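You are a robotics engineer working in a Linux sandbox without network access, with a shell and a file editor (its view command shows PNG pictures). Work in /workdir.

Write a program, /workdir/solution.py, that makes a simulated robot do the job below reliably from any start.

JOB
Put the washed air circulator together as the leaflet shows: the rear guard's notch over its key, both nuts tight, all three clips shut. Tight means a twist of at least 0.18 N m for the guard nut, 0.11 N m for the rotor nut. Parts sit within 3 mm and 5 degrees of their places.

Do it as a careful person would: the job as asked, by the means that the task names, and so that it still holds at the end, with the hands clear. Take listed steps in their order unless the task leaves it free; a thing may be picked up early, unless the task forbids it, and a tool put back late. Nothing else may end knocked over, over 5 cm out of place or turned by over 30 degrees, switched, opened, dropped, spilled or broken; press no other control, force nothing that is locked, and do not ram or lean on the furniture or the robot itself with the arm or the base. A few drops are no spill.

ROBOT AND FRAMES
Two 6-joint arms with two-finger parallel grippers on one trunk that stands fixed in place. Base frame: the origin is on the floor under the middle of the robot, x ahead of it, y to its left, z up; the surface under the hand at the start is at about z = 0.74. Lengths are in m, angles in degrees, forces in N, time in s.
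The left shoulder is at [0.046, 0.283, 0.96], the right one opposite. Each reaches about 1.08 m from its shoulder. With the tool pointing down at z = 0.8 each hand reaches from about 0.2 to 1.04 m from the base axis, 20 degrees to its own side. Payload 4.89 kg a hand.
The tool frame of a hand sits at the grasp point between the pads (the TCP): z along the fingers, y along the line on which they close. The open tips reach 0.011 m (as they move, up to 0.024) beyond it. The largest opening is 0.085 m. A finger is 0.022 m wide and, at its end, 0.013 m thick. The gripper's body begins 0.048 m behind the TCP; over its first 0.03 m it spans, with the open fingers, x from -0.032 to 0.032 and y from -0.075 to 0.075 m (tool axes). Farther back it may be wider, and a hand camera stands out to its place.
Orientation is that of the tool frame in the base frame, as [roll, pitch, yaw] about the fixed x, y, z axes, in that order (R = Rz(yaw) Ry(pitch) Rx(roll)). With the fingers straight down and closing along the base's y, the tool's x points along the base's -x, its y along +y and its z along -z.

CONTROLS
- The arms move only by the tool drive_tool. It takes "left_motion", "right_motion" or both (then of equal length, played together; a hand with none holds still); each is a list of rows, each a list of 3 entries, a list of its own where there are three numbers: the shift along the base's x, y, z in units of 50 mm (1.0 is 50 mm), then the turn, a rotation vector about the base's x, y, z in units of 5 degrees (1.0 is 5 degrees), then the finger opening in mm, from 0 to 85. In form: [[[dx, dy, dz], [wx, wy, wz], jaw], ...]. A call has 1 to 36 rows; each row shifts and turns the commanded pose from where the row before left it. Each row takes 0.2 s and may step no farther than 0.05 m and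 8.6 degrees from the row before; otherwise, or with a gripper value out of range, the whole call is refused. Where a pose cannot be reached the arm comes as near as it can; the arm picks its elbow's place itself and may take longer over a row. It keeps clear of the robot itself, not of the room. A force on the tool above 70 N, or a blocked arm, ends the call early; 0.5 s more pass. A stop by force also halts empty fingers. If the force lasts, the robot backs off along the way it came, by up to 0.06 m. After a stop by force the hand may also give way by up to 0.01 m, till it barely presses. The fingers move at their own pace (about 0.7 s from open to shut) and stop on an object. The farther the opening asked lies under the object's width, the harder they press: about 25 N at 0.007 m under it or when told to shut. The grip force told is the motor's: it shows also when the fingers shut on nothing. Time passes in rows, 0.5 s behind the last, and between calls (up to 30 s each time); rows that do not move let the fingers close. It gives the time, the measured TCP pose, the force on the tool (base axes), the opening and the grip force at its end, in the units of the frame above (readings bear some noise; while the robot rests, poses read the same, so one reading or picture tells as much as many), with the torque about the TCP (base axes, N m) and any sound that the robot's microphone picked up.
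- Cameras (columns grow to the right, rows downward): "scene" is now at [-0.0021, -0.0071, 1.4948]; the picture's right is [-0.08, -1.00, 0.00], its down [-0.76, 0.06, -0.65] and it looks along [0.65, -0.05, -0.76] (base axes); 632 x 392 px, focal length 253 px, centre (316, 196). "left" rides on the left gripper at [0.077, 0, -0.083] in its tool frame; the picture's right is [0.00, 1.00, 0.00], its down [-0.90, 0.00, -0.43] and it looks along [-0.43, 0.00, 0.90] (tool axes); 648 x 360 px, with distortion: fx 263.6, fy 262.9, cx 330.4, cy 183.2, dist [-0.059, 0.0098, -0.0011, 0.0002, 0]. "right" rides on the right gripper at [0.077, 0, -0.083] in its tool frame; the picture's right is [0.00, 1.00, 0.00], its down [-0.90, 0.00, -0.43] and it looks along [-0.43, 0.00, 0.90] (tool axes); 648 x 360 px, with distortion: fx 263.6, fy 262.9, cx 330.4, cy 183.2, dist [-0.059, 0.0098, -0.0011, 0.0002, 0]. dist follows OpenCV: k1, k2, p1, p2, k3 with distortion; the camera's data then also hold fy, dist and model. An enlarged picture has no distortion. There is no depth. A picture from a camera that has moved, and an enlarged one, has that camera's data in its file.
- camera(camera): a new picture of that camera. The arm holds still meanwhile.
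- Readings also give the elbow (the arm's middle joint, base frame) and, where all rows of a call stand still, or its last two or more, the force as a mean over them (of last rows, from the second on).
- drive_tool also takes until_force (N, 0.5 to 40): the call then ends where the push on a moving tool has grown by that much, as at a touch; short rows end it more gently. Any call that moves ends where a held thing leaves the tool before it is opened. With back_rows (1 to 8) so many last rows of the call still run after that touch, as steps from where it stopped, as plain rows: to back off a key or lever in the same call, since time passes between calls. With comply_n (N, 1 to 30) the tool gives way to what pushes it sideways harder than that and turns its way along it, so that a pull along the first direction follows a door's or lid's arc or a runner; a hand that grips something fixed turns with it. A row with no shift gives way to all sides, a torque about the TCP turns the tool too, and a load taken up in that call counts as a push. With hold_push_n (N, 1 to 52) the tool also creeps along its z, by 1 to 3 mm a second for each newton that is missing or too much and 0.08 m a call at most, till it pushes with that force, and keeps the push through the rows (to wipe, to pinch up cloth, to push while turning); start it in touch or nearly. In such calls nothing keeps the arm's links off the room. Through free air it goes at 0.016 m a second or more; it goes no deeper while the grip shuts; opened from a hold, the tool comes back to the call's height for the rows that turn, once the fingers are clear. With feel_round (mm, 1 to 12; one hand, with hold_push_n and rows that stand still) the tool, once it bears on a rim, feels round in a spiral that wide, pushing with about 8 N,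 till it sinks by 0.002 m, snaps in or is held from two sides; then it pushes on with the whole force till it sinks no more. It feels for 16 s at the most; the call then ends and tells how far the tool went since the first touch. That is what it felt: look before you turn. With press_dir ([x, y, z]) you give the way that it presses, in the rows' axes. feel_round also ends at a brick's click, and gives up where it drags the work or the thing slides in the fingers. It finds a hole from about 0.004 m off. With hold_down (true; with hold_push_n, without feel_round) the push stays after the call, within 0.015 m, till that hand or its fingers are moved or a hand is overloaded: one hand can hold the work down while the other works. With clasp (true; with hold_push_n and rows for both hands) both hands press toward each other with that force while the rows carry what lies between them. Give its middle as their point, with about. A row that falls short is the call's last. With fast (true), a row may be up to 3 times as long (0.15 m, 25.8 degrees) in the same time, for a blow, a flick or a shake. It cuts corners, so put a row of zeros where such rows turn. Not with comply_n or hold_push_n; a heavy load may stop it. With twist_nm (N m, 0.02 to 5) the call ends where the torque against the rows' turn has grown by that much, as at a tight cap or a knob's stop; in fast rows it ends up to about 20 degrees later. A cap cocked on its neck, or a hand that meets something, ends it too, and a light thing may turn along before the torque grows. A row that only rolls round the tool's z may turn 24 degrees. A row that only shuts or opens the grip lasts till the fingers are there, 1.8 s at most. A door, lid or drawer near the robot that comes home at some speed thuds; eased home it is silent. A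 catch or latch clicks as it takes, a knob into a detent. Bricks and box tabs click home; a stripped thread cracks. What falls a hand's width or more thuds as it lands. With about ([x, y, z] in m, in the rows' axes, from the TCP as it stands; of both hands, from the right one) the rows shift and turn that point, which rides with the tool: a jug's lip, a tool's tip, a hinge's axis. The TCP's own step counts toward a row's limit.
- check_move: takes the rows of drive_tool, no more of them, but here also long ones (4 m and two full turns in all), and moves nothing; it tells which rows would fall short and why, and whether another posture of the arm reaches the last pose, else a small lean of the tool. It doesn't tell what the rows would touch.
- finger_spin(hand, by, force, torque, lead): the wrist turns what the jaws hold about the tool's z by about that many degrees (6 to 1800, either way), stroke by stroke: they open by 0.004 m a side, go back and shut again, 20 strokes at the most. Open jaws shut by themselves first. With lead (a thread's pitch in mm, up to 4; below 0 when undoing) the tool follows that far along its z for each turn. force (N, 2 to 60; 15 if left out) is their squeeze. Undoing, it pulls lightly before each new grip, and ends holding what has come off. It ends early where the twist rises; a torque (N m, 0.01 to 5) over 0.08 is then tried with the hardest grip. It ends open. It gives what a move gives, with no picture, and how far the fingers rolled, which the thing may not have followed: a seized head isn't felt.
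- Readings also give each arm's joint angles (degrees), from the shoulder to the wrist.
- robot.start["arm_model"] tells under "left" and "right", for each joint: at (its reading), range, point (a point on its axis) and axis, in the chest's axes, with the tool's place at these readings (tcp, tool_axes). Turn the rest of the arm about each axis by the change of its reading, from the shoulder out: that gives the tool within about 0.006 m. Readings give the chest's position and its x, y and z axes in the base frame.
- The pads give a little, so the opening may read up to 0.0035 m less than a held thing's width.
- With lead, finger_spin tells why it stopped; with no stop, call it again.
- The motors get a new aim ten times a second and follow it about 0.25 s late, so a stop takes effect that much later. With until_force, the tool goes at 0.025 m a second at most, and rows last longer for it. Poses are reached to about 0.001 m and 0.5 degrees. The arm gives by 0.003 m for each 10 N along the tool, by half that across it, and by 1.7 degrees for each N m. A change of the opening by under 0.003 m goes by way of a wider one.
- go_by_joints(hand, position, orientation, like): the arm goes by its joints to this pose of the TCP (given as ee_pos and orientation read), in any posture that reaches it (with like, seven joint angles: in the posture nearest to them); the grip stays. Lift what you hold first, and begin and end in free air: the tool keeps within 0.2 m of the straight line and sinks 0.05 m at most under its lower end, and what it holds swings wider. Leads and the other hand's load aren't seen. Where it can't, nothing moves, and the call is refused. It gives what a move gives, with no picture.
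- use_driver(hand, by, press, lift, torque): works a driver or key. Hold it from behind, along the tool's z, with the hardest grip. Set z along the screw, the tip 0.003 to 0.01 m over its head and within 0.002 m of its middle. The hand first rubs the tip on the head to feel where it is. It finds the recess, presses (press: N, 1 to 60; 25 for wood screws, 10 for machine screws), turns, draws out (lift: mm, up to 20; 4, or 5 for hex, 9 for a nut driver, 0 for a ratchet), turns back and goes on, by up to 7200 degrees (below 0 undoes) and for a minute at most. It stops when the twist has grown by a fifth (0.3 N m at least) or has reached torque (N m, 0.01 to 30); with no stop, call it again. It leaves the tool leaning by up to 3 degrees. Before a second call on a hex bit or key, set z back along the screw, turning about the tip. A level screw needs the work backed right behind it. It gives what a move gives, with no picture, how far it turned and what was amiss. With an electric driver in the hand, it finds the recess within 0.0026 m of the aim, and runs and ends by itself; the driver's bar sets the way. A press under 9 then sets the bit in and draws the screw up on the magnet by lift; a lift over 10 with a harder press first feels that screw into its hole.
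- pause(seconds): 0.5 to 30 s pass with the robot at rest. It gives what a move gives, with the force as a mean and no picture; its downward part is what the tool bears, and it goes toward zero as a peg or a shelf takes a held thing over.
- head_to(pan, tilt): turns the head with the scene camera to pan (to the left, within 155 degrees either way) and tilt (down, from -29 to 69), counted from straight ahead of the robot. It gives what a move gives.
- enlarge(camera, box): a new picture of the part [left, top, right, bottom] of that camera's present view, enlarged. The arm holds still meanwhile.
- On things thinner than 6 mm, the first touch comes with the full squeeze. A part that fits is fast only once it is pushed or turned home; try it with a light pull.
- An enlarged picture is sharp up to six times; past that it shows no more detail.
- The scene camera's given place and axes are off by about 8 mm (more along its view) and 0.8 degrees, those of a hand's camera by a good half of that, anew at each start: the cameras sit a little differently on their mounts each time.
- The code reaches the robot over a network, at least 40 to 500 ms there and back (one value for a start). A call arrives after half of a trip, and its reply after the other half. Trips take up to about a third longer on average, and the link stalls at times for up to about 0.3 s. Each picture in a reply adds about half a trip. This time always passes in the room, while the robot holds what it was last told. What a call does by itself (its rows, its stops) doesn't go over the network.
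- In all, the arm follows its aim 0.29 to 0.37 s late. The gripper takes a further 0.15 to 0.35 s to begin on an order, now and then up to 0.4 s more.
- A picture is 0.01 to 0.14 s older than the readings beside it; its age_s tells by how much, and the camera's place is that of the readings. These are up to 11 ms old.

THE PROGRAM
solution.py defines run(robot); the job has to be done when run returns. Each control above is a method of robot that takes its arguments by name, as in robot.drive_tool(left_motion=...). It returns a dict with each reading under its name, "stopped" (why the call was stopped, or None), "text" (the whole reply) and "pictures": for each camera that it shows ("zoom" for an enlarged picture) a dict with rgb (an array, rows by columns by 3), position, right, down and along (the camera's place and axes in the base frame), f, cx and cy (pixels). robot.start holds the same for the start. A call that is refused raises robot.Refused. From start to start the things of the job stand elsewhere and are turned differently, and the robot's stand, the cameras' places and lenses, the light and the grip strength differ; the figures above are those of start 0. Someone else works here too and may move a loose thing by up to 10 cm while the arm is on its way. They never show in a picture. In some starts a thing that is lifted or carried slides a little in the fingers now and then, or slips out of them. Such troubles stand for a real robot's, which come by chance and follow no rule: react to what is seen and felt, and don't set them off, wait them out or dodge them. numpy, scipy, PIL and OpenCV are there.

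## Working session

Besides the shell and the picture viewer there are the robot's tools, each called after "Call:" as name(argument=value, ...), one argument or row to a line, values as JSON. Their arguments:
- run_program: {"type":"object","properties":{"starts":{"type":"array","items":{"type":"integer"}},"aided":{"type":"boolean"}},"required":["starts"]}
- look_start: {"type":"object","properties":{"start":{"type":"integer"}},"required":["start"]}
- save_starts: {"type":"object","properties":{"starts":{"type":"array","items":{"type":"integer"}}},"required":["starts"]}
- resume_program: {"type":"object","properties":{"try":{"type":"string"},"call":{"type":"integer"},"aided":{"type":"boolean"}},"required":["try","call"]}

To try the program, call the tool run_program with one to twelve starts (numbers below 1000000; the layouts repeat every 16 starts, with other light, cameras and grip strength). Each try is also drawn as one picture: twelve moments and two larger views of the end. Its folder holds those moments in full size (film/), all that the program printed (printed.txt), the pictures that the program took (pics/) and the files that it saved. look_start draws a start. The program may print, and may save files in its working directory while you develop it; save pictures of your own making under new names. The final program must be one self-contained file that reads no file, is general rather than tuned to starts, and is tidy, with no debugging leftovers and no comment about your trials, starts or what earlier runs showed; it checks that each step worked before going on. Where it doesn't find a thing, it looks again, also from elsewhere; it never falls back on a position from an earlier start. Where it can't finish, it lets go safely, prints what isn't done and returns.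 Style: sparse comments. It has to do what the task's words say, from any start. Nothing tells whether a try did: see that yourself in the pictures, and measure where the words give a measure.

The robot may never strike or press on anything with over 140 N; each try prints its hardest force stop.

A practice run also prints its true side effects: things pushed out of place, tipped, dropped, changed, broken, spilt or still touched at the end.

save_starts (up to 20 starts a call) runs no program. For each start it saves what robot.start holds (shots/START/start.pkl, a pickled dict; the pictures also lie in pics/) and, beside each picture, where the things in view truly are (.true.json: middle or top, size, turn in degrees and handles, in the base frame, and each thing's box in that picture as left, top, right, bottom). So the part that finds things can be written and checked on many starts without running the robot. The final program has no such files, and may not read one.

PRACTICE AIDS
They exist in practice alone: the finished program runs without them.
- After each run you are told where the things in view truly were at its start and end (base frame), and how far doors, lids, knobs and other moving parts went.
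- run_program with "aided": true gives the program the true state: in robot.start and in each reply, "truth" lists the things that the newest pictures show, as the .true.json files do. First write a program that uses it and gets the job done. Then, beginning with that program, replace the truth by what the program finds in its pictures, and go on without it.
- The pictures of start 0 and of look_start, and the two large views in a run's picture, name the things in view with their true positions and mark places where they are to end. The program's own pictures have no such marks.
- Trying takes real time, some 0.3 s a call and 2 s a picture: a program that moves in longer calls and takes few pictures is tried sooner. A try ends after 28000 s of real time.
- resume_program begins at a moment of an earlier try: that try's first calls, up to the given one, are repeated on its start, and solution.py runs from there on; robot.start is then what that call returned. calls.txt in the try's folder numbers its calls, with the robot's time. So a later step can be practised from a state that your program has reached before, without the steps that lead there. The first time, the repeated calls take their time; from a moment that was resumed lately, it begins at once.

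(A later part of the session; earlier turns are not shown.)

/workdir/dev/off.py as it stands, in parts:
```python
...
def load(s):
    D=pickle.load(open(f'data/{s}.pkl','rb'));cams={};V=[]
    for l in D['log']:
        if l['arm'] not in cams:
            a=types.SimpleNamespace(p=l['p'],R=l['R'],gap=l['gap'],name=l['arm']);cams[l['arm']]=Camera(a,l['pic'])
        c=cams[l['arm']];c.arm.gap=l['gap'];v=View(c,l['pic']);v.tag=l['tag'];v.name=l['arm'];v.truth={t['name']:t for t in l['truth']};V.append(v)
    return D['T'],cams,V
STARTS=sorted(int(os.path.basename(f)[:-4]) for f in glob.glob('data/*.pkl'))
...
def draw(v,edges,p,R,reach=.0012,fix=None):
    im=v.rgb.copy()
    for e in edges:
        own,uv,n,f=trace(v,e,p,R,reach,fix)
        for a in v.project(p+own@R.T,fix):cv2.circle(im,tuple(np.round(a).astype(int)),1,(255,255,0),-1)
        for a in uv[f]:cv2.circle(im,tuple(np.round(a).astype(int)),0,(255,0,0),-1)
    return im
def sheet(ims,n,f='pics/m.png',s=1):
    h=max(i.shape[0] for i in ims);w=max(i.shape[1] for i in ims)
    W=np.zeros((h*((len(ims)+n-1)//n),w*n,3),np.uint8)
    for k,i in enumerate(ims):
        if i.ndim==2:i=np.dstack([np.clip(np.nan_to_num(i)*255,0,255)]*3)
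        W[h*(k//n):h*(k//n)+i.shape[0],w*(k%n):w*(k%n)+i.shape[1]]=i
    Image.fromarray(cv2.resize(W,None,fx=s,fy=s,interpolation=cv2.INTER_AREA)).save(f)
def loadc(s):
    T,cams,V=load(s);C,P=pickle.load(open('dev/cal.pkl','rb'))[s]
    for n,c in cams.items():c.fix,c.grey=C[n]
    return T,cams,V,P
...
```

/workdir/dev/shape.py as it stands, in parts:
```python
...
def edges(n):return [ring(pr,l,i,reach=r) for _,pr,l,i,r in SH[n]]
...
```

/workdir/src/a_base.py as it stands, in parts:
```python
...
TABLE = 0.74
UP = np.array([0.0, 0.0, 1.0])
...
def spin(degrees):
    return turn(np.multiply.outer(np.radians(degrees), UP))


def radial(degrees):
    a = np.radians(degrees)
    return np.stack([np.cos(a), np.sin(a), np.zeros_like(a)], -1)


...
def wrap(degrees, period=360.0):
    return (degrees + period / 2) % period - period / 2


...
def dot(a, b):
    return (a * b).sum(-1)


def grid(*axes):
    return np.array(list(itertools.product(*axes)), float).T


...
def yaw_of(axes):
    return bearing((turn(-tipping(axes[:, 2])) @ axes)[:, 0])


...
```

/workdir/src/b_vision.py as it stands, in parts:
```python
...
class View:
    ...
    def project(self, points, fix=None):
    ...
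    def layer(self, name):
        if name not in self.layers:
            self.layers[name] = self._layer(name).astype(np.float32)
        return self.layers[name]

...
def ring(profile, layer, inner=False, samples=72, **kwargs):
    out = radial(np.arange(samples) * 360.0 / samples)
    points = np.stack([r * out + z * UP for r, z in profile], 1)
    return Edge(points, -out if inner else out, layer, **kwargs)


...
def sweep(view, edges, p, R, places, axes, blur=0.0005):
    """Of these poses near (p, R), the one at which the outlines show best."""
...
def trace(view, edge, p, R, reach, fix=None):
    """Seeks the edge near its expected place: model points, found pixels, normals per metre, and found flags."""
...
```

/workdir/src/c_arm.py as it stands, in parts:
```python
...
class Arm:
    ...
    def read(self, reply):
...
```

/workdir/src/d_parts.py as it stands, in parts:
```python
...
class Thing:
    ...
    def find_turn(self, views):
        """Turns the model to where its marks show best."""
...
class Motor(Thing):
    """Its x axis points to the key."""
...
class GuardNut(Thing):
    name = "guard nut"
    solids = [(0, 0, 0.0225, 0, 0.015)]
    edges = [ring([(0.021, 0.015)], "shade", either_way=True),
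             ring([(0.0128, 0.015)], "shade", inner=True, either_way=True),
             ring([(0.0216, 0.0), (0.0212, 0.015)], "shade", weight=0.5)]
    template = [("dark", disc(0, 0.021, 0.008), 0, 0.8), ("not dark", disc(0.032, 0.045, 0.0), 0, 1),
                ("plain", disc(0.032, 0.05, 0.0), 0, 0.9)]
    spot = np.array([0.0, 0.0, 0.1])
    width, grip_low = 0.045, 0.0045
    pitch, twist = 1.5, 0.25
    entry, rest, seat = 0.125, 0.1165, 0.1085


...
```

```bash
cd /workdir && cat > dev/t4.py <<'E'
exec(open('dev/off.py').read())
for s in STARTS:
    T,cams,V=load(s)
    print(s,s%16,' '.join(f"{n[:9]}({t['centre'][0]:.2f},{t['centre'][1]:.2f},{t['yaw']:.0f})" for n,t in T.items() if 'clip' not in n))
print(T)
E
python3 dev/t4.py
```

```text
0 0 circulato(0.74,-0.17,-160) rear wire(0.47,-0.12,-14) rotor(0.95,0.03,51) front wir(1.01,-0.18,89) guard nut(0.81,0.10,-70) rotor nut(0.79,0.00,145) leaflet(0.80,0.26,0)
1 1 circulato(0.75,0.14,127) rear wire(0.90,0.36,-93) rotor(0.93,-0.16,-90) front wir(0.73,-0.10,-17) guard nut(0.91,0.08,2) rotor nut(0.93,-0.06,-78) leaflet(1.14,0.11,-96)
18 2 circulato(0.78,0.06,-20) rear wire(0.77,0.40,-7) rotor(0.97,-0.21,-163) front wir(0.76,-0.24,92) guard nut(0.96,0.17,4) rotor nut(0.91,-0.09,135) leaflet(1.14,0.13,-90)
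19 3 circulato(0.69,0.08,90) rear wire(0.76,0.38,93) rotor(0.98,-0.21,169) front wir(0.71,-0.22,-151) guard nut(1.00,0.23,-65) rotor nut(0.88,0.03,46) leaflet(1.16,0.10,-90)
20 4 circulato(0.77,0.20,-90) rear wire(0.79,0.49,-158) rotor(0.94,-0.10,113) front wir(0.71,-0.11,2) guard nut(0.65,0.22,31) rotor nut(0.88,0.24,89) leaflet(1.15,0.09,-91)
21 5 circulato(0.80,-0.26,-99) rear wire(0.52,-0.17,-4) rotor(0.94,-0.05,79) front wir(1.01,-0.25,-91) guard nut(0.68,-0.17,-77) rotor nut(0.74,-0.04,4) leaflet(0.92,0.16,1)
22 6 circulato(0.80,-0.05,-18) rear wire(0.55,-0.11,99) rotor(1.08,0.14,-105) front wir(1.03,-0.12,-174) guard nut(0.67,0.11,-53) rotor nut(0.81,0.13,-154) leaflet(0.76,0.29,-1)
23 7 circulato(0.76,0.13,26) rear wire(0.81,0.42,-135) rotor(0.94,-0.17,10) front wir(0.72,-0.19,-29) guard nut(0.93,0.15,-119) rotor nut(0.98,0.08,-121) leaflet(1.14,0.23,-85)
24 8 circulato(0.79,0.21,-65) rear wire(0.79,0.46,-5) rotor(0.95,-0.19,-95) front wir(0.72,-0.22,178) guard nut(0.81,0.04,-34) rotor nut(0.93,0.21,70) leaflet(1.09,0.20,-87)
25 9 circulato(0.76,0.18,119) rear wire(0.76,0.52,-106) rotor(0.96,-0.14,-164) front wir(0.74,-0.08,-101) guard nut(0.93,0.20,-57) rotor nut(0.87,0.34,116) leaflet(1.11,0.19,-91)
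26 10 circulato(0.77,-0.07,155) rear wire(0.49,-0.21,179) rotor(0.97,-0.02,3) front wir(1.06,-0.23,11) guard nut(0.68,-0.33,81) rotor nut(0.61,0.02,-23) leaflet(0.79,0.16,1)
27 11 circulato(0.73,0.13,0) rear wire(0.78,0.42,-121) rotor(0.98,-0.20,94) front wir(0.73,-0.14,19) guard nut(0.90,0.09,16) rotor nut(1.00,0.10,105) leaflet(1.16,0.10,-90)
28 12 circulato(0.71,0.17,172) rear wire(0.79,0.53,-164) rotor(0.95,-0.09,-147) front wir(0.73,-0.04,-86) guard nut(0.86,0.27,80) rotor nut(0.77,0.30,-144) leaflet(1.09,0.28,-90)
29 13 circulato(0.70,-0.21,-157) rear wire(0.43,-0.17,10) rotor(0.97,-0.02,-102) front wir(1.05,-0.25,-25) guard nut(0.56,0.01,97) rotor nut(0.68,-0.05,167) leaflet(0.82,0.20,-3)
{'circulator motor': {'name': 'circulator motor', 'centre': [0.699, -0.208, 0.824], 'size': [0.15, 0.15, 0.169], 'yaw': -157.0, 'tilt': 0, 'foot_top_z': [0.74, 0.909]}, 'rear wire guard': {'name': 'rear wire guard', 'centre': [0.433, -0.172, 0.761], 'size': [0.182, 0.201, 0.042], 'yaw': 10.0, 'tilt': 0, 'foot_top_z': [0.74, 0.782]}, 'rotor': {'name': 'rotor', 'centre': [0.968, -0.016, 0.754], 'size': [0.14, 0.138, 0.028], 'yaw': -102.0, 'tilt': 0, 'foot_top_z': [0.74, 0.768]}, 'front wire guard': {'name': 'front wire guard', 'centre': [1.05, -0.246, 0.769], 'size': [0.182, 0.182, 0.059], 'yaw': -25.0, 'tilt': 0, 'foot_top_z': [0.74, 0.799]}, 'guard nut': {'name': 'guard nut', 'centre': [0.559, 0.014, 0.748], 'size': [0.044, 0.044, 0.015], 'yaw': 97.0, 'tilt': 0, 'foot_top_z': [0.74, 0.755]}, 'rotor nut': {'name': 'rotor nut', 'centre': [0.676, -0.047, 0.751], 'size': [0.028, 0.028, 0.021], 'yaw': 167.0, 'tilt': 0, 'foot_top_z': [0.74, 0.761]}, 'leaflet': {'name': 'leaflet', 'centre': [0.824, 0.202, 0.873], 'size': [0.42, 0.193, 0.265], 'yaw': -3.0, 'tilt': 0, 'foot_top_z': [0.74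, 1.005]}, 'right guard clip': {'name': 'right guard clip', 'centre': [0.517, -0.112, 0.777], 'moves': 'turns', 'axis': [0.64, -0.77, 0.0], 'pivot': [0.509, -0.12, 0.776], 'now': -0.0, 'shut_open': [90.0, 0.0]}, 'lower guard clip': {'name': 'lower guard clip', 'centre': [0.454, -0.287, 0.777], 'moves': 'turns', 'axis': [-0.98, -0.17, 0.0], 'pivot': [0.452, -0.276, 0.776], 'now': -0.0, 'shut_open': [90.0, 0.0]}, 'left guard clip': {'name': 'left guard clip', 'centre': [0.334, -0.144, 0.777], 'moves': 'turns', 'axis': [0.34, 0.94, 0.0], 'pivot': [0.345, -0.148, 0.776], 'now': -0.0, 'shut_open': [90.0, 0.0]}}
```

```bash
cd /workdir && cat > dev/t5.py <<'E'
exec(open('dev/off.py').read())
T,cams,V,P=loadc(19)
ims=[v.rgb for v in V if v.tag in('rear wire guard','guard nut','rotor nut','rotor','front wire guard')]+[v.rgb for v in V if v.tag=='motor'][:1]
sheet(ims,2)
E
python3 dev/t5.py; ls runs/01[0-5]_start3/pics | head -100
```

```text
runs/010_start3/pics:
071_left.json
071_left.png
074_left.json
074_left.png
077_left.json
077_left.png

runs/011_start3/pics:
067_left.json
067_left.png
070_left.json
070_left.png
073_left.json
073_left.png
076_left.json
076_left.png
077_zoom.json
077_zoom.png

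runs/012_start3/pics:
084_right.json
084_right.png
087_right.json
087_right.png
091_right.json
091_right.png
097_zoom.json
097_zoom.png
099_zoom.json
099_zoom.png
101_zoom.json
101_zoom.png

runs/013_start3/pics:
115_right.json
115_right.png
123_right.json
123_right.png
126_right.json
126_right.png
130_right.json
130_right.png
134_zoom.json
134_zoom.png
146_zoom.json
146_zoom.png
149_left.json
149_left.png
153_left.json
153_left.png

runs/014_start3/pics:
157_left.json
157_left.png
160_left.json
160_left.png
162_left.json
162_left.png
171_right.json
171_right.png
174_right.json
174_right.png
176_right.json
176_right.png
179_right.json
179_right.png

runs/015_start3/pics:
186_left.json
186_left.png
190_left.json
190_left.png
198_left.json
198_left.png
201_left.json
201_left.png
205_left.json
205_left.png
213_left.json
213_left.png
221_left.json
221_left.png
224_left.json
224_left.png
```

View /workdir/pics/m.png

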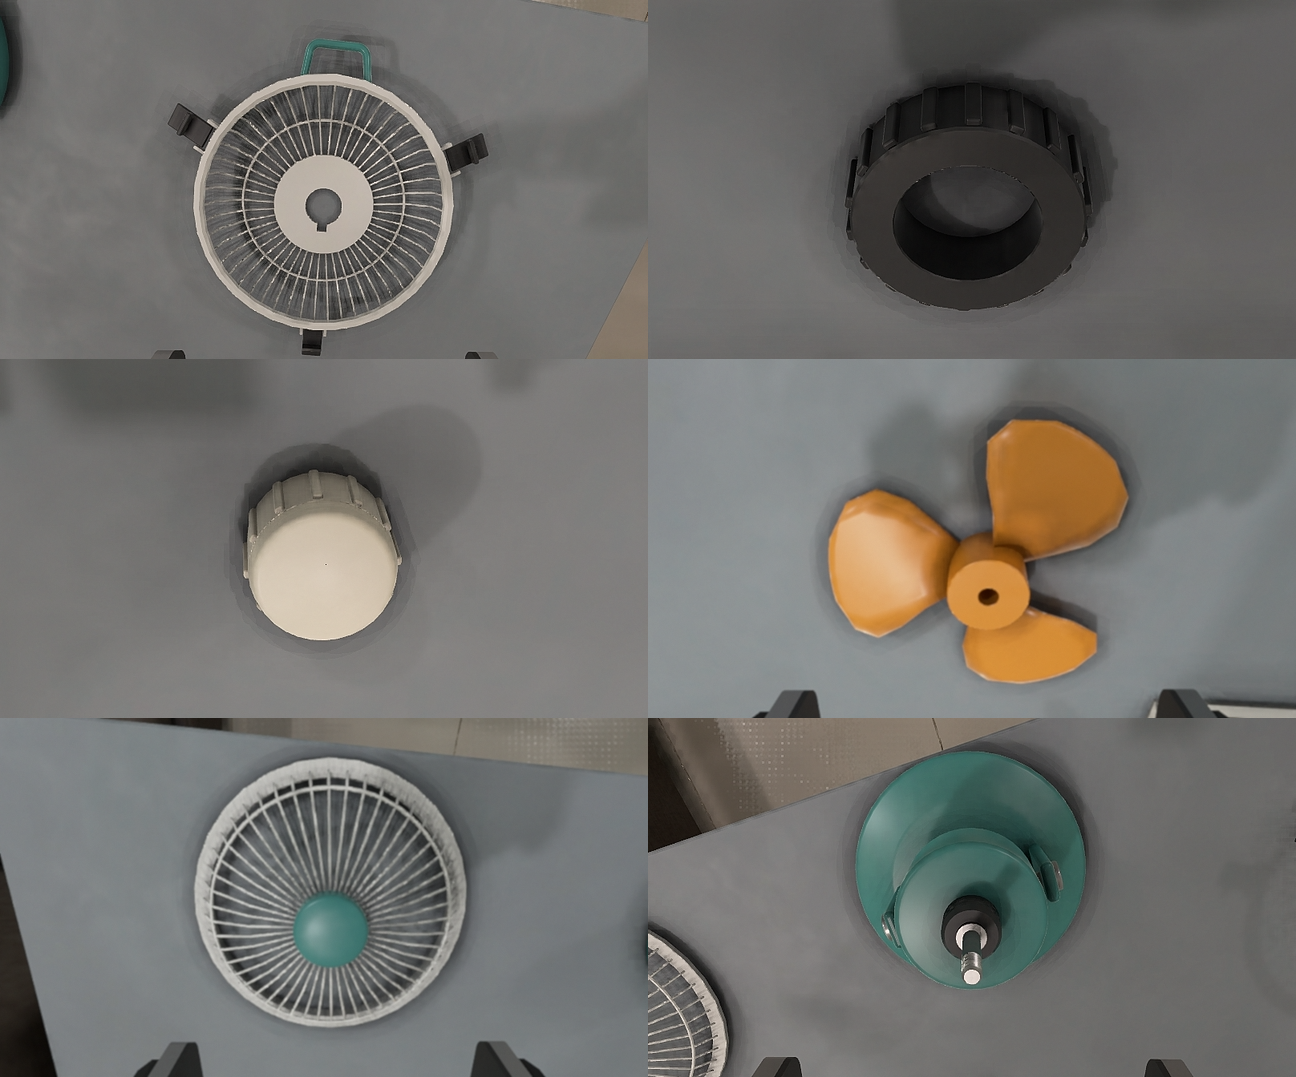

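```bash
cd /workdir && cat > dev/t6.py <<'E'
exec(open('dev/off.py').read())
NM={'motor':'circulator motor','rear guard':'rear wire guard','front guard':'front wire guard'}
rng=np.random.default_rng(0)
def gauge(v,P,span=.015):
    dx,dy=grid(*[np.arange(-span,span+1e-6,.001)]*2)
    p,R=sweep(v,P.edges,P.p,P.R,P.p+np.c_[dx,dy,0*dx],P.R)
    P.p=p
    if P.marks:P.find_turn([v])
    P.p,P.R,sh,_=fit([v],P.edges,P.p,P.R,reach=.004)
    return sh
ims=[]
for cls in (GuardNut,RotorNut,Rotor,FrontGuard,RearGuard,Motor):
  print(cls.name)
  for s in STARTS:
    T,cams,V,PP=loadc(s);P=cls();n=NM.get(P.name,P.name)
    vs=[v for v in V if v.tag==(n if cls is not Motor else 'motor')]
    if not vs or n not in T:continue
    v=vs[0];t=T[n];tp=np.array([*t['centre'][:2],TABLE]);ty=t['yaw']-90*(cls is not Rotor)
    if cls is RearGuard:tp=tp+.0095*radial(ty)
    out=[];t0=time.time()
    for k in range(3):
        P.p=tp+np.r_[rng.uniform(-.012,.012,2),0];P.R=spin(ty+rng.uniform(-3,3))
        sh=gauge(v,P)
        out.append(f'{((P.p-tp)[:2]*1e3).round(1)}'+(f' y{wrap(P.yaw-ty,120 if cls is Rotor else 360):.1f}' if P.marks else ''))
    print('  ',s,v.name[0],*out,sh.round(2),f'{(time.time()-t0)/3:.1f}s')
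    if cls is GuardNut:ims.append(draw(v,P.edges,P.p,P.R))
sheet(ims,4,s=.6)
E
python3 dev/t6.py
```

```text
guard nut
   0 l [-5.6  1.8] [-5.6  1.6] [-5.6  1.8] [0.56 0.49 0.39] 0.1s
   1 l [ 5.1 -2.9] [-2.2  1.2] [ 4.7 -2.9] [0.43 0.21 0.22] 0.2s
   18 l [ 0.3 -2.1] [ 0.8 -2. ] [ 0.4 -2. ] [0.28 0.42 0.31] 0.1s
   19 l [ 1.5 -1.6] [ 1.  -2.1] [ 1.5 -2. ] [0.25 0.38 0.46] 0.1s
   20 l [-8.8  1. ] [-8.8  1. ] [-8.9  1. ] [0.56 0.42 0.11] 0.1s
   21 l [-5.4  5.3] [-10.5   2.6] [-10.7   2.3] [0.29 0.6  0.29] 0.1s
   22 l [-6.5  0.9] [-6.8  0.3] [-7.   0.5] [0.56 0.35 0.47] 0.1s
   23 l [4.3 2.9] [6.3 4.4] [6.3 4.5] [0.64 0.35 0.29] 0.1s
   24 r [6.3 8.3] [6.2 8.2] [6.1 8.1] [0.5  0.5  0.49] 0.1s
   25 l [-2.6 -0.4] [1.1 1.5] [-2.5 -0.5] [0.24 0.57 0.49] 0.1s
   26 r [-5.8 -1.2] [-6.  -0.3] [-5.8  0.9] [0.51 0.29 0.31] 0.1s
   27 l [7.3 3.2] [7.4 3.2] [7.3 3.2] [0.5  0.35 0.36] 0.1s
   28 l [2.6 4.6] [2.5 4.6] [2.5 4.6] [0.51 0.28 0.28] 0.1s
   29 l [-11.6   1.3] [-11.7   1.5] [-11.6   1.3] [0.29 0.56 0.26] 0.1s
rotor nut
   0 r [ 1.  -0.5] [ 1.  -0.5] [ 1.  -0.5] [0.96] 0.1s
   1 r [0.4 1.1] [0.4 1.1] [0.4 1.1] [1.] 0.1s
   18 r [-0.2 -1.4] [-0.2 -1.4] [-0.2 -1.4] [0.96] 0.1s
   19 l [ 0.8 -1. ] [ 0.8 -1. ] [ 0.8 -1. ] [0.94] 0.1s
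   20 l [1.3 0.3] [1.4 0.3] [1.3 0.3] [1.] 0.1s
   21 r [-0.6  0.3] [-0.6  0.3] [-0.6  0.3] [0.96] 0.1s
   22 l [ 0.3 -1.1] [ 0.3 -1.1] [ 0.4 -1.1] [0.96] 0.1s
   23 l [0.6 1. ] [0.6 1. ] [0.6 1. ] [0.96] 0.1s
   25 l [-0.6  0.2] [-0.6  0.2] [-0.6  0.2] [0.93] 0.1s
   26 l [0.  0.7] [0.1 0.7] [0.  0.7] [0.94] 0.1s
   27 l [1.  0.3] [1.  0.3] [1.  0.3] [0.97] 0.1s
   28 l [ 0.3 -1.1] [ 0.3 -1.1] [ 0.3 -1.1] [0.93] 0.1s
   29 l [-0.3  0.1] [-0.3  0.1] [-0.3  0.1] [0.97] 0.1s
rotor
   0 l [ 2.7 -4.3] y0.3 [ 2.7 -4.3] y0.3 [ 2.7 -4.3] y0.3 [0.95 1.  ] 0.1s
   1 r [-3.5  3.8] y0.4 [-3.5  3.8] y0.4 [-3.5  3.8] y0.4 [1. 1.] 0.1s
   18 r [1.4 3.5] y0.1 [1.4 3.5] y0.1 [1.4 3.5] y0.1 [1. 1.] 0.1s
   19 r [3.2 2.2] y0.2 [3.2 2.2] y0.2 [3.2 2.2] y0.2 [0.98 1.  ] 0.1s
   20 r [ 5.6 -0.9] y-0.4 [ 5.6 -0.9] y-0.4 [ 5.6 -0.9] y-0.4 [1. 1.] 0.1s
   21 r [ 3.2 -3.2] y-0.1 [ 3.2 -3.2] y-0.1 [ 3.2 -3.2] y-0.1 [0.97 1.  ] 0.1s
   22 l [-2.9  2.6] y-1.0 [-2.9  2.6] y-1.0 [-2.9  2.6] y-1.0 [0.9 1. ] 0.1s
   23 r [-1.4 -4.3] y-0.0 [-1.4 -4.3] y-0.0 [-1.4 -4.3] y-0.0 [1. 1.] 0.1s
   24 r [-3.6  2.9] y-0.3 [-3.6  2.9] y-0.3 [-3.6  2.9] y-0.3 [1. 1.] 0.1s
   25 r [0.8 4.5] y0.5 [0.8 4.5] y0.5 [0.8 4.5] y0.5 [0.98 1.  ] 0.1s
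   26 r [-2.5 -4.4] y-0.4 [-2.5 -4.4] y-0.4 [-2.5 -4.4] y-0.4 [1. 1.] 0.1s
   27 r [ 4.9 -2.8] y0.0 [ 4.9 -2.8] y0.0 [ 4.9 -2.8] y0.0 [0.97 1.  ] 0.1s
   28 r [-0.5  4.1] y-0.1 [-0.5  4.1] y-0.1 [-0.5  4.1] y-0.1 [0.99 1.  ] 0.1s
   29 r [-3.7  4. ] y-0.2 [-3.7  4. ] y-0.2 [-3.7  4. ] y-0.2 [0.97 1.  ] 0.1s
front guard
   0 r [-0.3  0.4] [-0.2  0.4] [-0.2  0.4] [0.89 0.71] 0.1s
   1 l [-0.6  1.2] [-0.6  1.2] [-0.6  1.2] [1.   0.88] 0.1s
   18 r [-1.2 -0.8] [-1.2 -0.8] [-1.2 -0.8] [1.   0.92] 0.1s
   19 r [-0.9 -1. ] [-0.9 -1.1] [-0.9 -1.1] [0.31 0.93] 0.1s
   20 r [0.3 0.6] [0.2 0.6] [0.2 0.6] [1.   0.94] 0.1s
   21 r [-0.2  0.8] [-0.2  0.8] [-0.2  0.8] [0.82 0.71] 0.1s
   22 r [-1.4 -1. ] [-1.3 -1. ] [-1.4 -0.9] [0.72 0.67] 0.1s
   23 r [0.2 0.4] [0.2 0.4] [0.2 0.4] [1.  0.9] 0.1s
   24 r [-0.4 -0.7] [-0.4 -0.7] [-0.4 -0.7] [1.   0.92] 0.1s
   25 r [-0.4  0.1] [-0.4  0.1] [-0.4  0.1] [1.   0.93] 0.1s
   26 r [-0.5 -0.3] [-0.5 -0.3] [-0.5 -0.3] [0.88 0.74] 0.1s
   27 r [ 0.2 -0.6] [ 0.2 -0.6] [ 0.2 -0.7] [1.   0.93] 0.1s
   28 l [-1.5 -0.6] [-1.5 -0.6] [-1.5 -0.6] [1.   0.99] 0.1s
   29 r [-1.5  0.6] [-1.5  0.6] [-1.5  0.6] [0.93 0.69] 0.1s
rear guard
   0 r [ 0.9 -0.2] y0.2 [ 0.9 -0.2] y0.2 [ 0.9 -0.2] y0.2 [1.   0.58 1.   0.94 0.92 0.17] 0.2s
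   1 l [-0.1  1.5] y1.1 [-0.1  1.5] y1.1 [-0.1  1.5] y1.1 [1.   0.89 1.   0.94 0.9  0.11] 0.2s
   18 l [-0.7 -0.7] y0.6 [-0.7 -0.7] y0.6 [-0.7 -0.7] y0.6 [1.   0.92 1.   0.94 0.96 0.17] 0.2s
   19 l [ 0.3 -0.5] y0.4 [ 0.3 -0.5] y0.4 [ 0.3 -0.5] y0.4 [1.   0.9  1.   0.92 0.62 0.96] 0.2s
   20 l [0.1 1.2] y-0.6 [0.1 1.2] y-0.6 [0.1 1.2] y-0.6 [1.   0.96 1.   0.94 0.04 1.  ] 0.2s
   21 r [0.3 0. ] y0.2 [0.3 0. ] y0.2 [0.3 0. ] y0.2 [1.   0.64 1.   0.94 0.96 0.21] 0.2s
   22 l [-0.2 -0.5] y-0.7 [-0.2 -0.5] y-0.7 [-0.2 -0.5] y-0.7 [1.   0.46 1.   0.94 0.5  0.79] 0.2s
   23 l [0.5 0.6] y-0.1 [0.5 0.6] y-0.1 [0.5 0.6] y-0.1 [1.   0.85 1.   0.94 0.08 0.92] 0.3s
   24 l [ 0.6 -0.3] y-0.2 [ 0.6 -0.3] y-0.2 [ 0.6 -0.3] y-0.2 [1.   0.88 1.   0.94 0.96 0.08] 0.2s
   25 l [-1.  -0.4] y0.2 [-1.  -0.4] y0.2 [-1.  -0.4] y0.2 [1.   0.83 1.   0.94 0.96 0.08] 0.2s
   26 r [-0.2  0.4] y0.5 [-0.2  0.4] y0.5 [-0.2  0.4] y0.5 [1.   0.68 1.   0.94 0.96 0.12] 0.2s
   27 l [ 0.9 -0.2] y0.1 [ 0.9 -0.2] y0.2 [ 0.9 -0.2] y0.9 [0.99 0.92 1.   0.94 0.88 0.08] 0.2s
   28 l [-1.5 -1.3] y-0.1 [-1.5 -1.4] y0.0 [-1.5 -1.4] y-0.0 [1.   0.96 1.   0.94 0.29 0.62] 0.2s
   29 r [-0.2  0.3] y0.1 [-0.2  0.3] y0.1 [-0.2  0.3] y0.1 [1.   0.57 1.   0.94 0.83 0.29] 0.2s
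motor
   0 l [0.5 0.8] y2.7 [0.5 0.8] y2.7 [0.5 0.8] y2.7 [0.74 0.75 0.83 1.  ] 0.1s
   1 l [0.3 1. ] y2.5 [0.3 1. ] y2.5 [0.3 1. ] y2.5 [0.82 0.76 0.83 0.79] 0.2s
   18 l [-0.6 -1.4] y-1.5 [-0.6 -1.4] y-1.5 [-0.6 -1.4] y-1.5 [0.81 0.72 0.83 0.89] 0.1s
   19 l [ 0.3 -1. ] y1.4 [ 0.3 -1. ] y-9.3 [ 0.3 -1. ] y-9.4 [0.83 0.76 0.86 0.05] 0.1s
   20 l [0.5 0.9] y-0.5 [0.5 0.9] y-0.5 [0.5 0.9] y-0.5 [0.82 0.82 0.83 1.  ] 0.1s
   21 l [0.1 0. ] y-2.0 [0.1 0. ] y-2.0 [0.1 0. ] y-2.0 [0.71 0.74 0.83 0.63] 0.1s
   22 l [-0.1 -1.4] y-1.9 [-0.1 -1.4] y-1.9 [-0.1 -1.4] y-1.9 [0.76 0.54 0.83 0.89] 0.1s
   23 l [0.5 0.8] y-1.1 [0.5 0.8] y-1.1 [0.5 0.8] y-1.1 [0.83 0.6  0.83 0.79] 0.2s
   24 l [0.4 0.2] y-0.2 [0.4 0.2] y-0.2 [0.4 0.2] y-0.2 [0.81 0.81 0.83 1.  ] 0.2s
   25 l [-0.3  0.1] y1.5 [-0.3  0.1] y1.4 [-0.3  0.1] y1.5 [0.78 0.69 0.83 0.58] 0.1s
   26 l [1.  0.1] y1.8 [1.  0.1] y1.8 [1.  0.1] y1.8 [0.78 0.62 0.83 0.84] 0.2s
   27 l [1.  0.5] y-1.9 [1.  0.5] y-1.9 [1.  0.5] y-1.9 [0.81 0.82 0.83 0.89] 0.2s
   28 l [-0.4 -1.4] y2.2 [-0.4 -1.4] y2.2 [-0.4 -1.4] y2.2 [0.82 0.82 0.83 1.  ] 0.1s
   29 l [-0.4  0.2] y1.1 [-0.4  0.2] y1.1 [-0.4  0.2] y1.1 [0.75 0.75 0.83 1.  ] 0.1s
```

```bash
cd /workdir && cat > dev/t7.py <<'E'
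exec(open('dev/off.py').read())
ims=[]
for s in STARTS:
    T,cams,V,PP=loadc(s);v=[v for v in V if v.tag=='guard nut'][0]
    p=np.array([*T['guard nut']['centre'][:2],TABLE])
    im=np.clip(v.layer('light')[...,None].repeat(3,2)*255,0,255).astype(np.uint8)
    if s in (0,1,21,29):
        im2=im.copy()
        for r,z in((.021,.015),(.0128,.015),(.0216,0),(.0128,0)):
            for a in v.project(p+r*radial(np.arange(0,360,10.))+z*UP):cv2.circle(im2,tuple(np.round(a).astype(int)),1,(255,255,0),-1)
        ims.append(im2[:,144:504])
    ims.append(im[:,144:504])
sheet(ims,6,s=.9)
E
python3 dev/t7.py
```

```text
(no output)
```

View /workdir/pics/m.png

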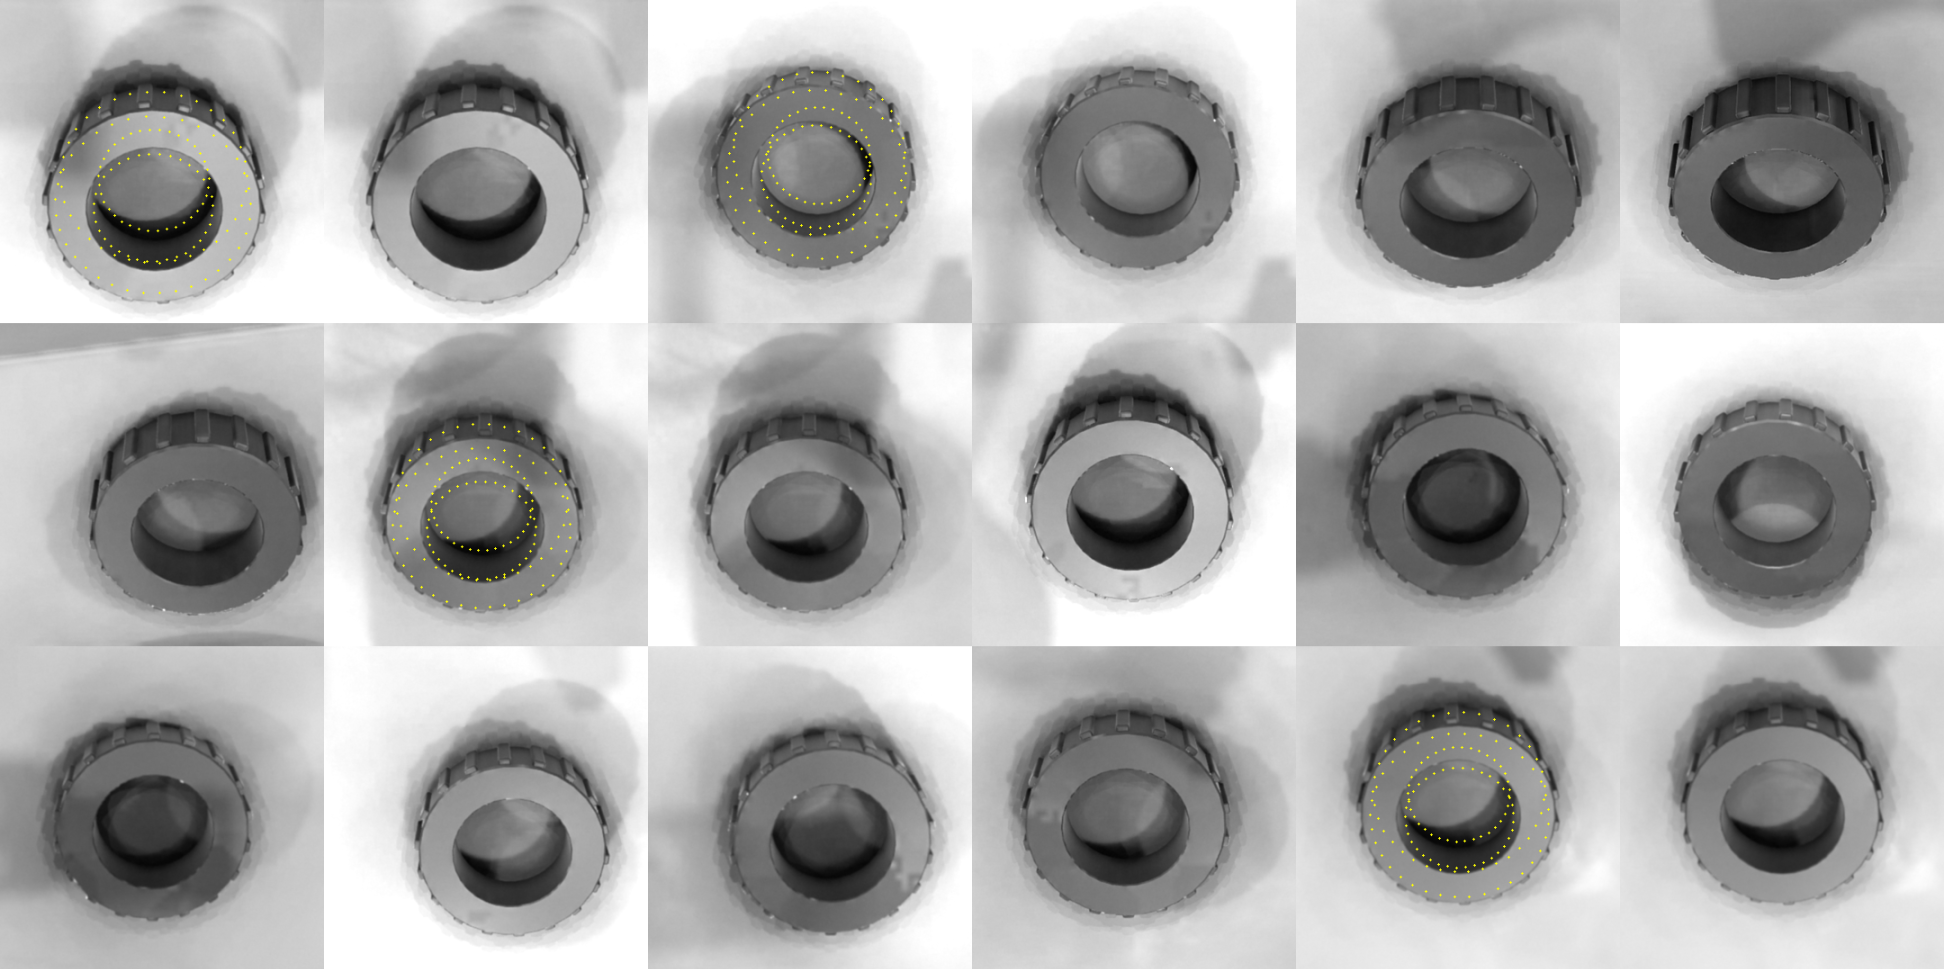

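```bash
cd /workdir && cat > dev/t8.py <<'E'
exec(open('dev/off.py').read())
tops=[];prof=[]
for s in STARTS:
    T,cams,V,PP=loadc(s);v=[v for v in V if v.tag=='guard nut'][0]
    p=np.array([*T['guard nut']['centre'][:2],TABLE])
    best=[]
    for r0,name in((.023,'out'),(.014,'in')):
        res=[]
        for r in np.arange(r0-.002,r0+.002,.0002):
            e=ring([(r,.015)],'shade',either_way=True)
            q,_,sh,_=fit([v],[e],p,np.eye(3),reach=.002)
            own,uv,n,f=trace(v,e,q,np.eye(3),.0012)
            m=dot(v.project(q+own)-uv,n)[f]
            res.append(((abs(m)<.00025).sum(),round(r*1e3,1),((q-p)[:2]*1e3).round(1)))
        best.append(max(res,key=lambda a:a[0]))
    print(s,T['guard nut']['size'],best)
E
python3 dev/t8.py
```

```text
0 [0.044, 0.044, 0.015] [(np.int64(54), np.float64(22.8), array([ 0.7, -0.1])), (np.int64(72), np.float64(14.6), array([0.4, 0. ]))]
1 [0.044, 0.044, 0.015] [(np.int64(36), np.float64(22.8), array([-0.3,  1. ])), (np.int64(58), np.float64(14.6), array([-0.2,  1. ]))]
18 [0.044, 0.044, 0.015] [(np.int64(46), np.float64(22.8), array([-0.6, -0.4])), (np.int64(51), np.float64(14.6), array([-0.7, -0.6]))]
19 [0.044, 0.044, 0.015] [(np.int64(43), np.float64(22.8), array([-0.3, -1. ])), (np.int64(60), np.float64(14.4), array([-0.2, -1. ]))]
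20 [0.044, 0.044, 0.015] [(np.int64(43), np.float64(23.0), array([0.6, 0.9])), (np.int64(59), np.float64(14.6), array([0.7, 0.9]))]
21 [0.044, 0.044, 0.015] [(np.int64(49), np.float64(22.6), array([-0.3,  0.4])), (np.int64(70), np.float64(14.6), array([-0.5,  0.6]))]
22 [0.044, 0.044, 0.015] [(np.int64(57), np.float64(22.6), array([-0.4, -1. ])), (np.int64(72), np.float64(14.6), array([-0.5, -0.9]))]
23 [0.044, 0.044, 0.015] [(np.int64(53), np.float64(22.6), array([0.6, 0.7])), (np.int64(60), np.float64(14.6), array([0.8, 0.7]))]
24 [0.044, 0.044, 0.015] [(np.int64(32), np.float64(22.8), array([-0.3, -0.3])), (np.int64(55), np.float64(14.4), array([-0.3, -0.3]))]
25 [0.044, 0.044, 0.015] [(np.int64(47), np.float64(22.6), array([-0.9,  0.2])), (np.int64(60), np.float64(14.6), array([-0.8,  0.3]))]
26 [0.044, 0.044, 0.015] [(np.int64(53), np.float64(22.6), array([0.9, 0.3])), (np.int64(71), np.float64(14.6), array([0.5, 0.3]))]
27 [0.044, 0.044, 0.015] [(np.int64(47), np.float64(22.6), array([1., 1.])), (np.int64(60), np.float64(14.6), array([1.2, 1.1]))]
28 [0.044, 0.044, 0.015] [(np.int64(47), np.float64(22.6), array([-0.5, -1.6])), (np.int64(69), np.float64(14.6), array([-0.3, -1.4]))]
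29 [0.044, 0.044, 0.015] [(np.int64(56), np.float64(22.8), array([ 0. , -0.3])), (np.int64(69), np.float64(14.6), array([-0.4, -0.2]))]
```

```bash
cd /workdir && df -h . | tail -1; free -g | head -2; ls shots shots/0 shots/0/pics; python3 - <<'E'
import json,glob
for s in range(16):
    T={}
    for f in glob.glob(f'shots/{s}/pics/*.true.json'):
        d=json.load(open(f))
        d=d if isinstance(d,list) else d.get('things',d)
        for t in d:T[t['name']]=t
    print(s,len([n for n in T if 'clip' not in n]),end='; ')
    if s in(14,15,3):print([(n,t['centre'],t.get('yaw')) for n,t in T.items() if 'clip' not in n])
E
cat runs/015_start3/printed.txt | cut -c1-260 | head -30; cat runs/013_start3/printed.txt | cut -c1-420 | tail -12
```

```text
/dev/vda        252G  2.3G   79G   3% /
               total        used        free      shared  buff/cache   available
Mem:               3           0           3           0           0           3
shots:
0
1
10
11
12
13
14
15
2
3
4
5
6
7
8
9

shots/0:
pics
start.pkl

shots/0/pics:
000_left.json
000_left.png
000_left.true.json
000_right.json
000_right.png
000_right.true.json
000_scene.json
000_scene.png
000_scene.true.json
0 7; 1 6; 2 6; 3 6; [('circulator motor', [0.687, 0.079, 0.824], 90.0), ('rear wire guard', [0.757, 0.38, 0.761], 93.0), ('rotor', [0.981, -0.214, 0.754], 169.0), ('front wire guard', [0.711, -0.22, 0.769], -151.0), ('guard nut', [0.998, 0.23, 0.748], -65.0), ('rotor nut', [0.878, 0.025, 0.751], 46.0)]
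4 6; 5 7; 6 7; 7 6; 8 5; 9 6; 10 7; 11 6; 12 6; 13 7; 14 7; [('circulator motor', [0.81, -0.214, 0.824], 162.0), ('rear wire guard', [0.515, -0.176, 0.761], -78.0), ('rotor', [0.991, 0.002, 0.754], 82.0), ('front wire guard', [1.075, -0.21, 0.769], 106.0), ('guard nut', [0.701, -0.06, 0.748], 38.0), ('rotor nut', [0.594, -0.022, 0.751], 151.0), ('leaflet', [0.786, 0.216, 0.873], 1.0)]
15 6; [('circulator motor', [0.807, 0.105, 0.824], 135.0), ('rear wire guard', [0.777, 0.407, 0.761], 46.0), ('rotor', [0.928, -0.152, 0.754], -174.0), ('front wire guard', [0.725, -0.176, 0.769], 78.0), ('guard nut', [0.96, 0.067, 0.748], 140.0), ('rotor nut', [0.984, 0.147, 0.751], -40.0)]
down t 578.5 [0.8074 0.0683 0.9009] [-180.0, 0.0, 175.1] F [ 0.4  0.2 -0.1] T [ 0.01 -0.03 -0.02] gap 0.0317 0.1 [15.8, 51.3, 0.0, 50.8, 102.2, 90.0, 10.9] None {}
grip t 580.1 [0.8073 0.0683 0.9009] [-179.9, 0.0, 175.0] F [-0.4 -0.1  0.6] T [ 0.03  0.02 -0.01] gap 0.0159 5.0 [15.8, 51.3, 0.0, 50.8, 102.2, 89.9, 10.8] None {}
20 gap 0.0159 6.8 Fr 2.4 Fz -1.1 {'stopped': None} [('circu', [0.686, 0.079, 0.824]), ('lower', 16.7), ('right', -0.0), ('left ', -0.0)]
40 gap 0.0159 6.6 Fr 1.9 Fz -0.7 {'stopped': None} [('circu', [0.686, 0.079, 0.824]), ('lower', 40.5), ('right', -0.0), ('left ', -0.0)]
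55 gap 0.0159 6.2 Fr 0.9 Fz -1.1 {'stopped': None} [('circu', [0.686, 0.079, 0.824]), ('lower', 59.9), ('right', -0.0), ('left ', -0.0)]
70 gap 0.0159 7.3 Fr -0.2 Fz -4.2 {'stopped': None} [('circu', [0.687, 0.079, 0.825]), ('lower', 76.6), ('right', -0.0), ('left ', -0.0)]
80 gap 0.0159 5.9 Fr -1.0 Fz -6.2 {'stopped': None, 'heard': 'click'} [('circu', [0.687, 0.079, 0.825]), ('lower', 89.5), ('right', -0.0), ('left ', -0.0)]
90 gap 0.0159 6.3 Fr 3.9 Fz -1.7 {'stopped': None} [('circu', [0.686, 0.079, 0.825]), ('lower', 90.0), ('right', -0.0), ('left ', -0.0)]
100 gap 0.0159 6.3 Fr 6.4 Fz 1.2 {'stopped': None} [('circu', [0.685, 0.079, 0.825]), ('lower', 90.0), ('right', -0.0), ('left ', -0.0)]
   TRUTH [('circulator motor', [0.686, 0.079, 0.824], 87.0, 0, None), ('front wire guard', [0.709, -0.217, 0.769], -154.0, 0, None), ('lower guard clip', [0.781, 0.071, 0.892], None, None, 90.0), ('left guard clip', [0.624, -0.008, 0.882], None, None, -0.0), (
down t 611.0 [0.6356 0.1883 0.9008] [180.0, 0.1, -64.8] F [ 0.3 -0.1  0.2] T [0.02 0.01 0.01] gap 0.0326 0.1 [9.5, 23.9, 0.0, 97.7, 121.6, 90.1, 124.6] None {}
grip t 612.6 [0.6356 0.1894 0.9007] [-179.9, 0.2, -64.8] F [0.8 2.9 0.2] T [0.04 0.01 0.02] gap 0.016 23.8 [9.4, 23.9, 0.0, 97.8, 121.6, 90.2, 124.6] None {}
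20 gap 0.016 23.5 Fr -2.3 Fz -8.4 {'stopped': None} [('circu', [0.686, 0.078, 0.825]), ('right', 0.2), ('lower', 90.0), ('left ', -0.0)]
40 gap 0.016 24.0 Fr -1.8 Fz -7.7 {'stopped': None} [('circu', [0.686, 0.08, 0.825]), ('right', 49.6), ('lower', 90.0), ('left ', -0.0)]
55 gap 0.016 23.6 Fr 1.9 Fz -4.5 {'stopped': None} [('circu', [0.686, 0.079, 0.825]), ('right', 52.8), ('lower', 90.0), ('left ', -0.0)]
70 gap 0.016 23.8 Fr 3.6 Fz -2.3 {'stopped': None} [('circu', [0.686, 0.08, 0.825]), ('right', 77.3), ('lower', 90.0), ('left ', -0.0)]
80 gap 0.016 24.2 Fr 3.3 Fz -2.8 {'stopped': None, 'heard': 'click'} [('circu', [0.686, 0.079, 0.825]), ('right', 89.6), ('lower', 90.0), ('left ', -0.0)]
90 gap 0.016 24.0 Fr 9.4 Fz 2.5 {'stopped': None} [('circu', [0.686, 0.078, 0.826]), ('right', 90.0), ('lower', 90.0), ('left ', -0.0)]
100 gap 0.016 23.7 Fr 17.5 Fz 11.8 {'stopped': None} [('circu', [0.687, 0.077, 0.827]), ('right', 90.0), ('lower', 90.0), ('left ', -0.0)]
   TRUTH [('circulator motor', [0.687, 0.08, 0.824], 87.0, 0, None), ('front wire guard', [0.709, -0.217, 0.769], -154.0, 0, None), ('right guard clip', [0.647, 0.168, 0.892], None, None, 90.0), ('lower guard clip', [0.781, 0.072, 0.892], None, None, 90.0), ('
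   TRUTH [('circulator motor', [0.686, 0.079, 0.824], 87.0, 0, None), ('rotor', [0.684, 0.076, 0.882], 180.0, 0, None), ('rotor nut', [0.878, 0.025, 0.751], 46.0, 0, None)]
grip t 359.4 [0.8769 0.0254 0.7703] [-179.7, 0.4, -179.8] F [-0.4 -0.7  0.5] T [ 0.01 -0.02  0.01] gap 0.0275 23.7 [17.2, 74.1, 0.0, 25.5, 100.0, 89.8, 17.4] None {}
over t 364.8 [0.6846 0.0797 0.9493] [-179.7, 0.4, -179.8] F [-0.1  0.2  0.7] T [-0.01  0.   -0.04] gap 0.0275 24.1 [17.7, 32.2, 0.0, 77.1, 109.7, 89.8, 17.9] None {}
   TRUTH [('rotor', [0.684, 0.076, 0.882], 180.0, 0, None), ('rotor nut', [0.686, 0.08, 0.93], 46.0, 0, None)]
 t 365.9 [0.6853 0.0794 0.9449] [179.8, -0.1, 179.7] F [ 0.4  0.4 -0.5] T [0.01 0.01 0.01] gap 0.0275 23.1 [17.8, 32.8, 0.0, 76.5, 109.1, 90.1, 17.5] None {}
down t 368.2 [0.6852 0.0792 0.9341] [179.9, -0.1, 179.7] F [ 0.5 -0.2 -0.2] T [-0.03 -0.01  0.  ] gap 0.0275 23.7 [17.8, 33.3, 0.0, 77.4, 110.6, 90.0, 17.5] stopped in row 8 (left hand): the force on the tool changed by as much as was asked; the commanded pose now lies on the row's line, as far along as the tool got {}
0.9038
   TRUTH [('rotor', [0.684, 0.076, 0.882], 180.0, 0, None), ('rotor nut', [0.686, 0.079, 0.914], 46.0, 0, None)]
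push t 370.1 [0.6852 0.0792 0.9341] [179.9, -0.1, 179.7] F [-1.1  1.3  4.5] T [-0.02  0.08  0.03] gap 0.0275 23.8 [17.8, 33.3, 0.0, 77.4, 110.6, 90.0, 17.5] None {}
0.9038
spin t 423.9 [0.6867 0.0789 0.9322] [179.6, -0.6, 180.0] F [-0.9  0.7  0.2] T [ 0.01 -0.02 -0.01] gap 0.0411 0.1 [17.8, 33.8, 0.0, 76.7, 109.9, 90.2, 17.8] None {'fingers rolled': 720.0, 'strokes': 6}
   TRUTH [('circulator motor', [0.686, 0.079, 0.824], 87.0, 0, None), ('rotor', [0.684, 0.076, 0.882], 180.0, 0, None), ('rotor nut', [0.686, 0.079, 0.912], 45.0, 0, None)]
```

```bash
cd /workdir && sed -i 's/ring(\[(0.021, 0.015)\], "shade", either_way=True)/ring([(0.0227, 0.015)], "shade", either_way=True)/; s/ring(\[(0.0128, 0.015)\], "shade", inner=True/ring([(0.01455, 0.015)], "shade", inner=True/; s/ring(\[(0.0216, 0.0), (0.0212, 0.015)\], "shade", weight=0.5)/ring([(0.0231, 0.0), (0.0229, 0.015)], "shade", weight=0.5)/; s/solids = \[(0, 0, 0.0225, 0, 0.015)\]/solids = [(0, 0, 0.0235, 0, 0.015)]/' src/d_parts.py && sed -i 's/for cls in (GuardNut,RotorNut,Rotor,FrontGuard,RearGuard,Motor)/for cls in (GuardNut,)/' dev/t6.py && python3 dev/t6.py && cat > dev/t9.py <<'E'
exec(open('dev/off.py').read())
ims=[]
for s in STARTS:
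    T,cams,V,PP=loadc(s);t=T['circulator motor'];ty=t['yaw']-90;out=[]
    for n in cams:
        vs=[v for v in V if v.tag=='motor' and v.name==n]
        P=Motor();P.p=np.array([*t['centre'][:2],TABLE])
        P.p=fit(vs,P.edges[:3],P.p,P.R,reach=.004)[0]
        P.find_turn(vs);y0=P.yaw
        p,R,sh,_=fit(vs,P.edges,P.p,P.R,reach=.003)
        out.append(f'{n[0]} {len(vs)} {wrap(y0-ty):.1f} {wrap(yaw_of(R)-ty):.1f} {sh[-1]:.2f}')
        if s in(0,1,19,28) and n=='left':
            for v in vs:
                c=v.project(p+R@[.013,0,.108]).astype(int);im=draw(v,P.edges[3:],p,R)
                ims.append(cv2.resize(im[max(0,c[1]-40):c[1]+40,c[0]-40:c[0]+40],None,fx=4,fy=4,interpolation=cv2.INTER_CUBIC))
    print(s,*out,sep=' | ')
sheet(ims,5)
E
python3 dev/t9.py
```

```text
guard nut
   0 l [ 0.6 -0. ] [ 0.6 -0. ] [0.6 0. ] [0.93 1.   0.57] 0.2s
   1 l [-0.2  1.1] [-0.2  1.1] [-0.3  1.1] [0.75 0.93 0.68] 0.2s
   18 l [-0.7 -0.6] [-0.7 -0.6] [-0.6 -0.6] [0.82 0.83 0.82] 0.2s
   19 l [-0.3 -0.9] [-0.3 -0.9] [-0.3 -0.9] [0.92 0.92 0.9 ] 0.2s
   20 l [0.7 1. ] [0.7 1. ] [0.7 1. ] [0.74 0.89 0.79] 0.2s
   21 l [-0.4  0.6] [-0.4  0.6] [-0.4  0.5] [0.94 0.99 0.81] 0.2s
   22 l [-0.4 -0.9] [-0.4 -0.9] [-0.4 -0.9] [0.96 1.   0.62] 0.1s
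   23 l [0.7 0.6] [0.7 0.6] [0.7 0.6] [0.9  0.96 0.61] 0.1s
   24 r [-0.3 -0.3] [-0.3 -0.3] [-0.3 -0.3] [0.64 0.88 0.75] 0.1s
   25 l [-0.9  0.3] [-0.8  0.3] [-0.8  0.3] [0.78 0.93 0.67] 0.1s
   26 r [0.7 0.3] [0.7 0.3] [0.7 0.3] [0.89 1.   0.75] 0.2s
   27 l [1.1 1. ] [1.1 1.1] [1.1 1. ] [0.89 0.94 0.65] 0.2s
   28 l [-0.4 -1.4] [-0.4 -1.4] [-0.4 -1.4] [0.86 1.   0.68] 0.2s
   29 l [-0.2 -0.2] [-0.2 -0.2] [-0.2 -0.2] [0.93 0.99 0.69] 0.2s
0 | l 5 2.5 2.1 0.66 | r 5 4.0 3.0 0.55
1 | l 5 3.5 2.2 0.52 | r 5 0.5 2.4 0.21
18 | l 5 -2.5 -2.6 0.55 | r 5 -1.0 -1.0 0.73
19 | l 5 0.0 2.9 0.33 | r 5 -1.5 -1.2 0.46
20 | l 5 0.0 -0.9 0.69 | r 5 1.5 0.7 0.71
21 | l 5 -1.5 -1.4 0.72 | r 5 0.0 1.2 0.56
22 | l 5 -3.0 -2.4 0.61 | r 5 -1.5 -1.7 0.65
23 | l 5 -0.5 -0.5 0.62 | r 5 -3.5 -3.2 0.68
24 | l 5 0.5 -0.1 0.68 | r 5 0.5 0.5 0.72
25 | l 5 2.5 2.0 0.46 | r 5 1.0 2.4 0.27
26 | l 5 4.0 2.9 0.54 | r 5 1.0 -0.4 0.58
27 | l 5 -1.5 -2.3 0.57 | r 5 -3.0 -2.8 0.64
28 | l 5 3.5 2.9 0.48 | r 5 3.5 3.1 0.44
29 | l 5 1.0 1.2 0.73 | r 5 2.5 2.7 0.57
```

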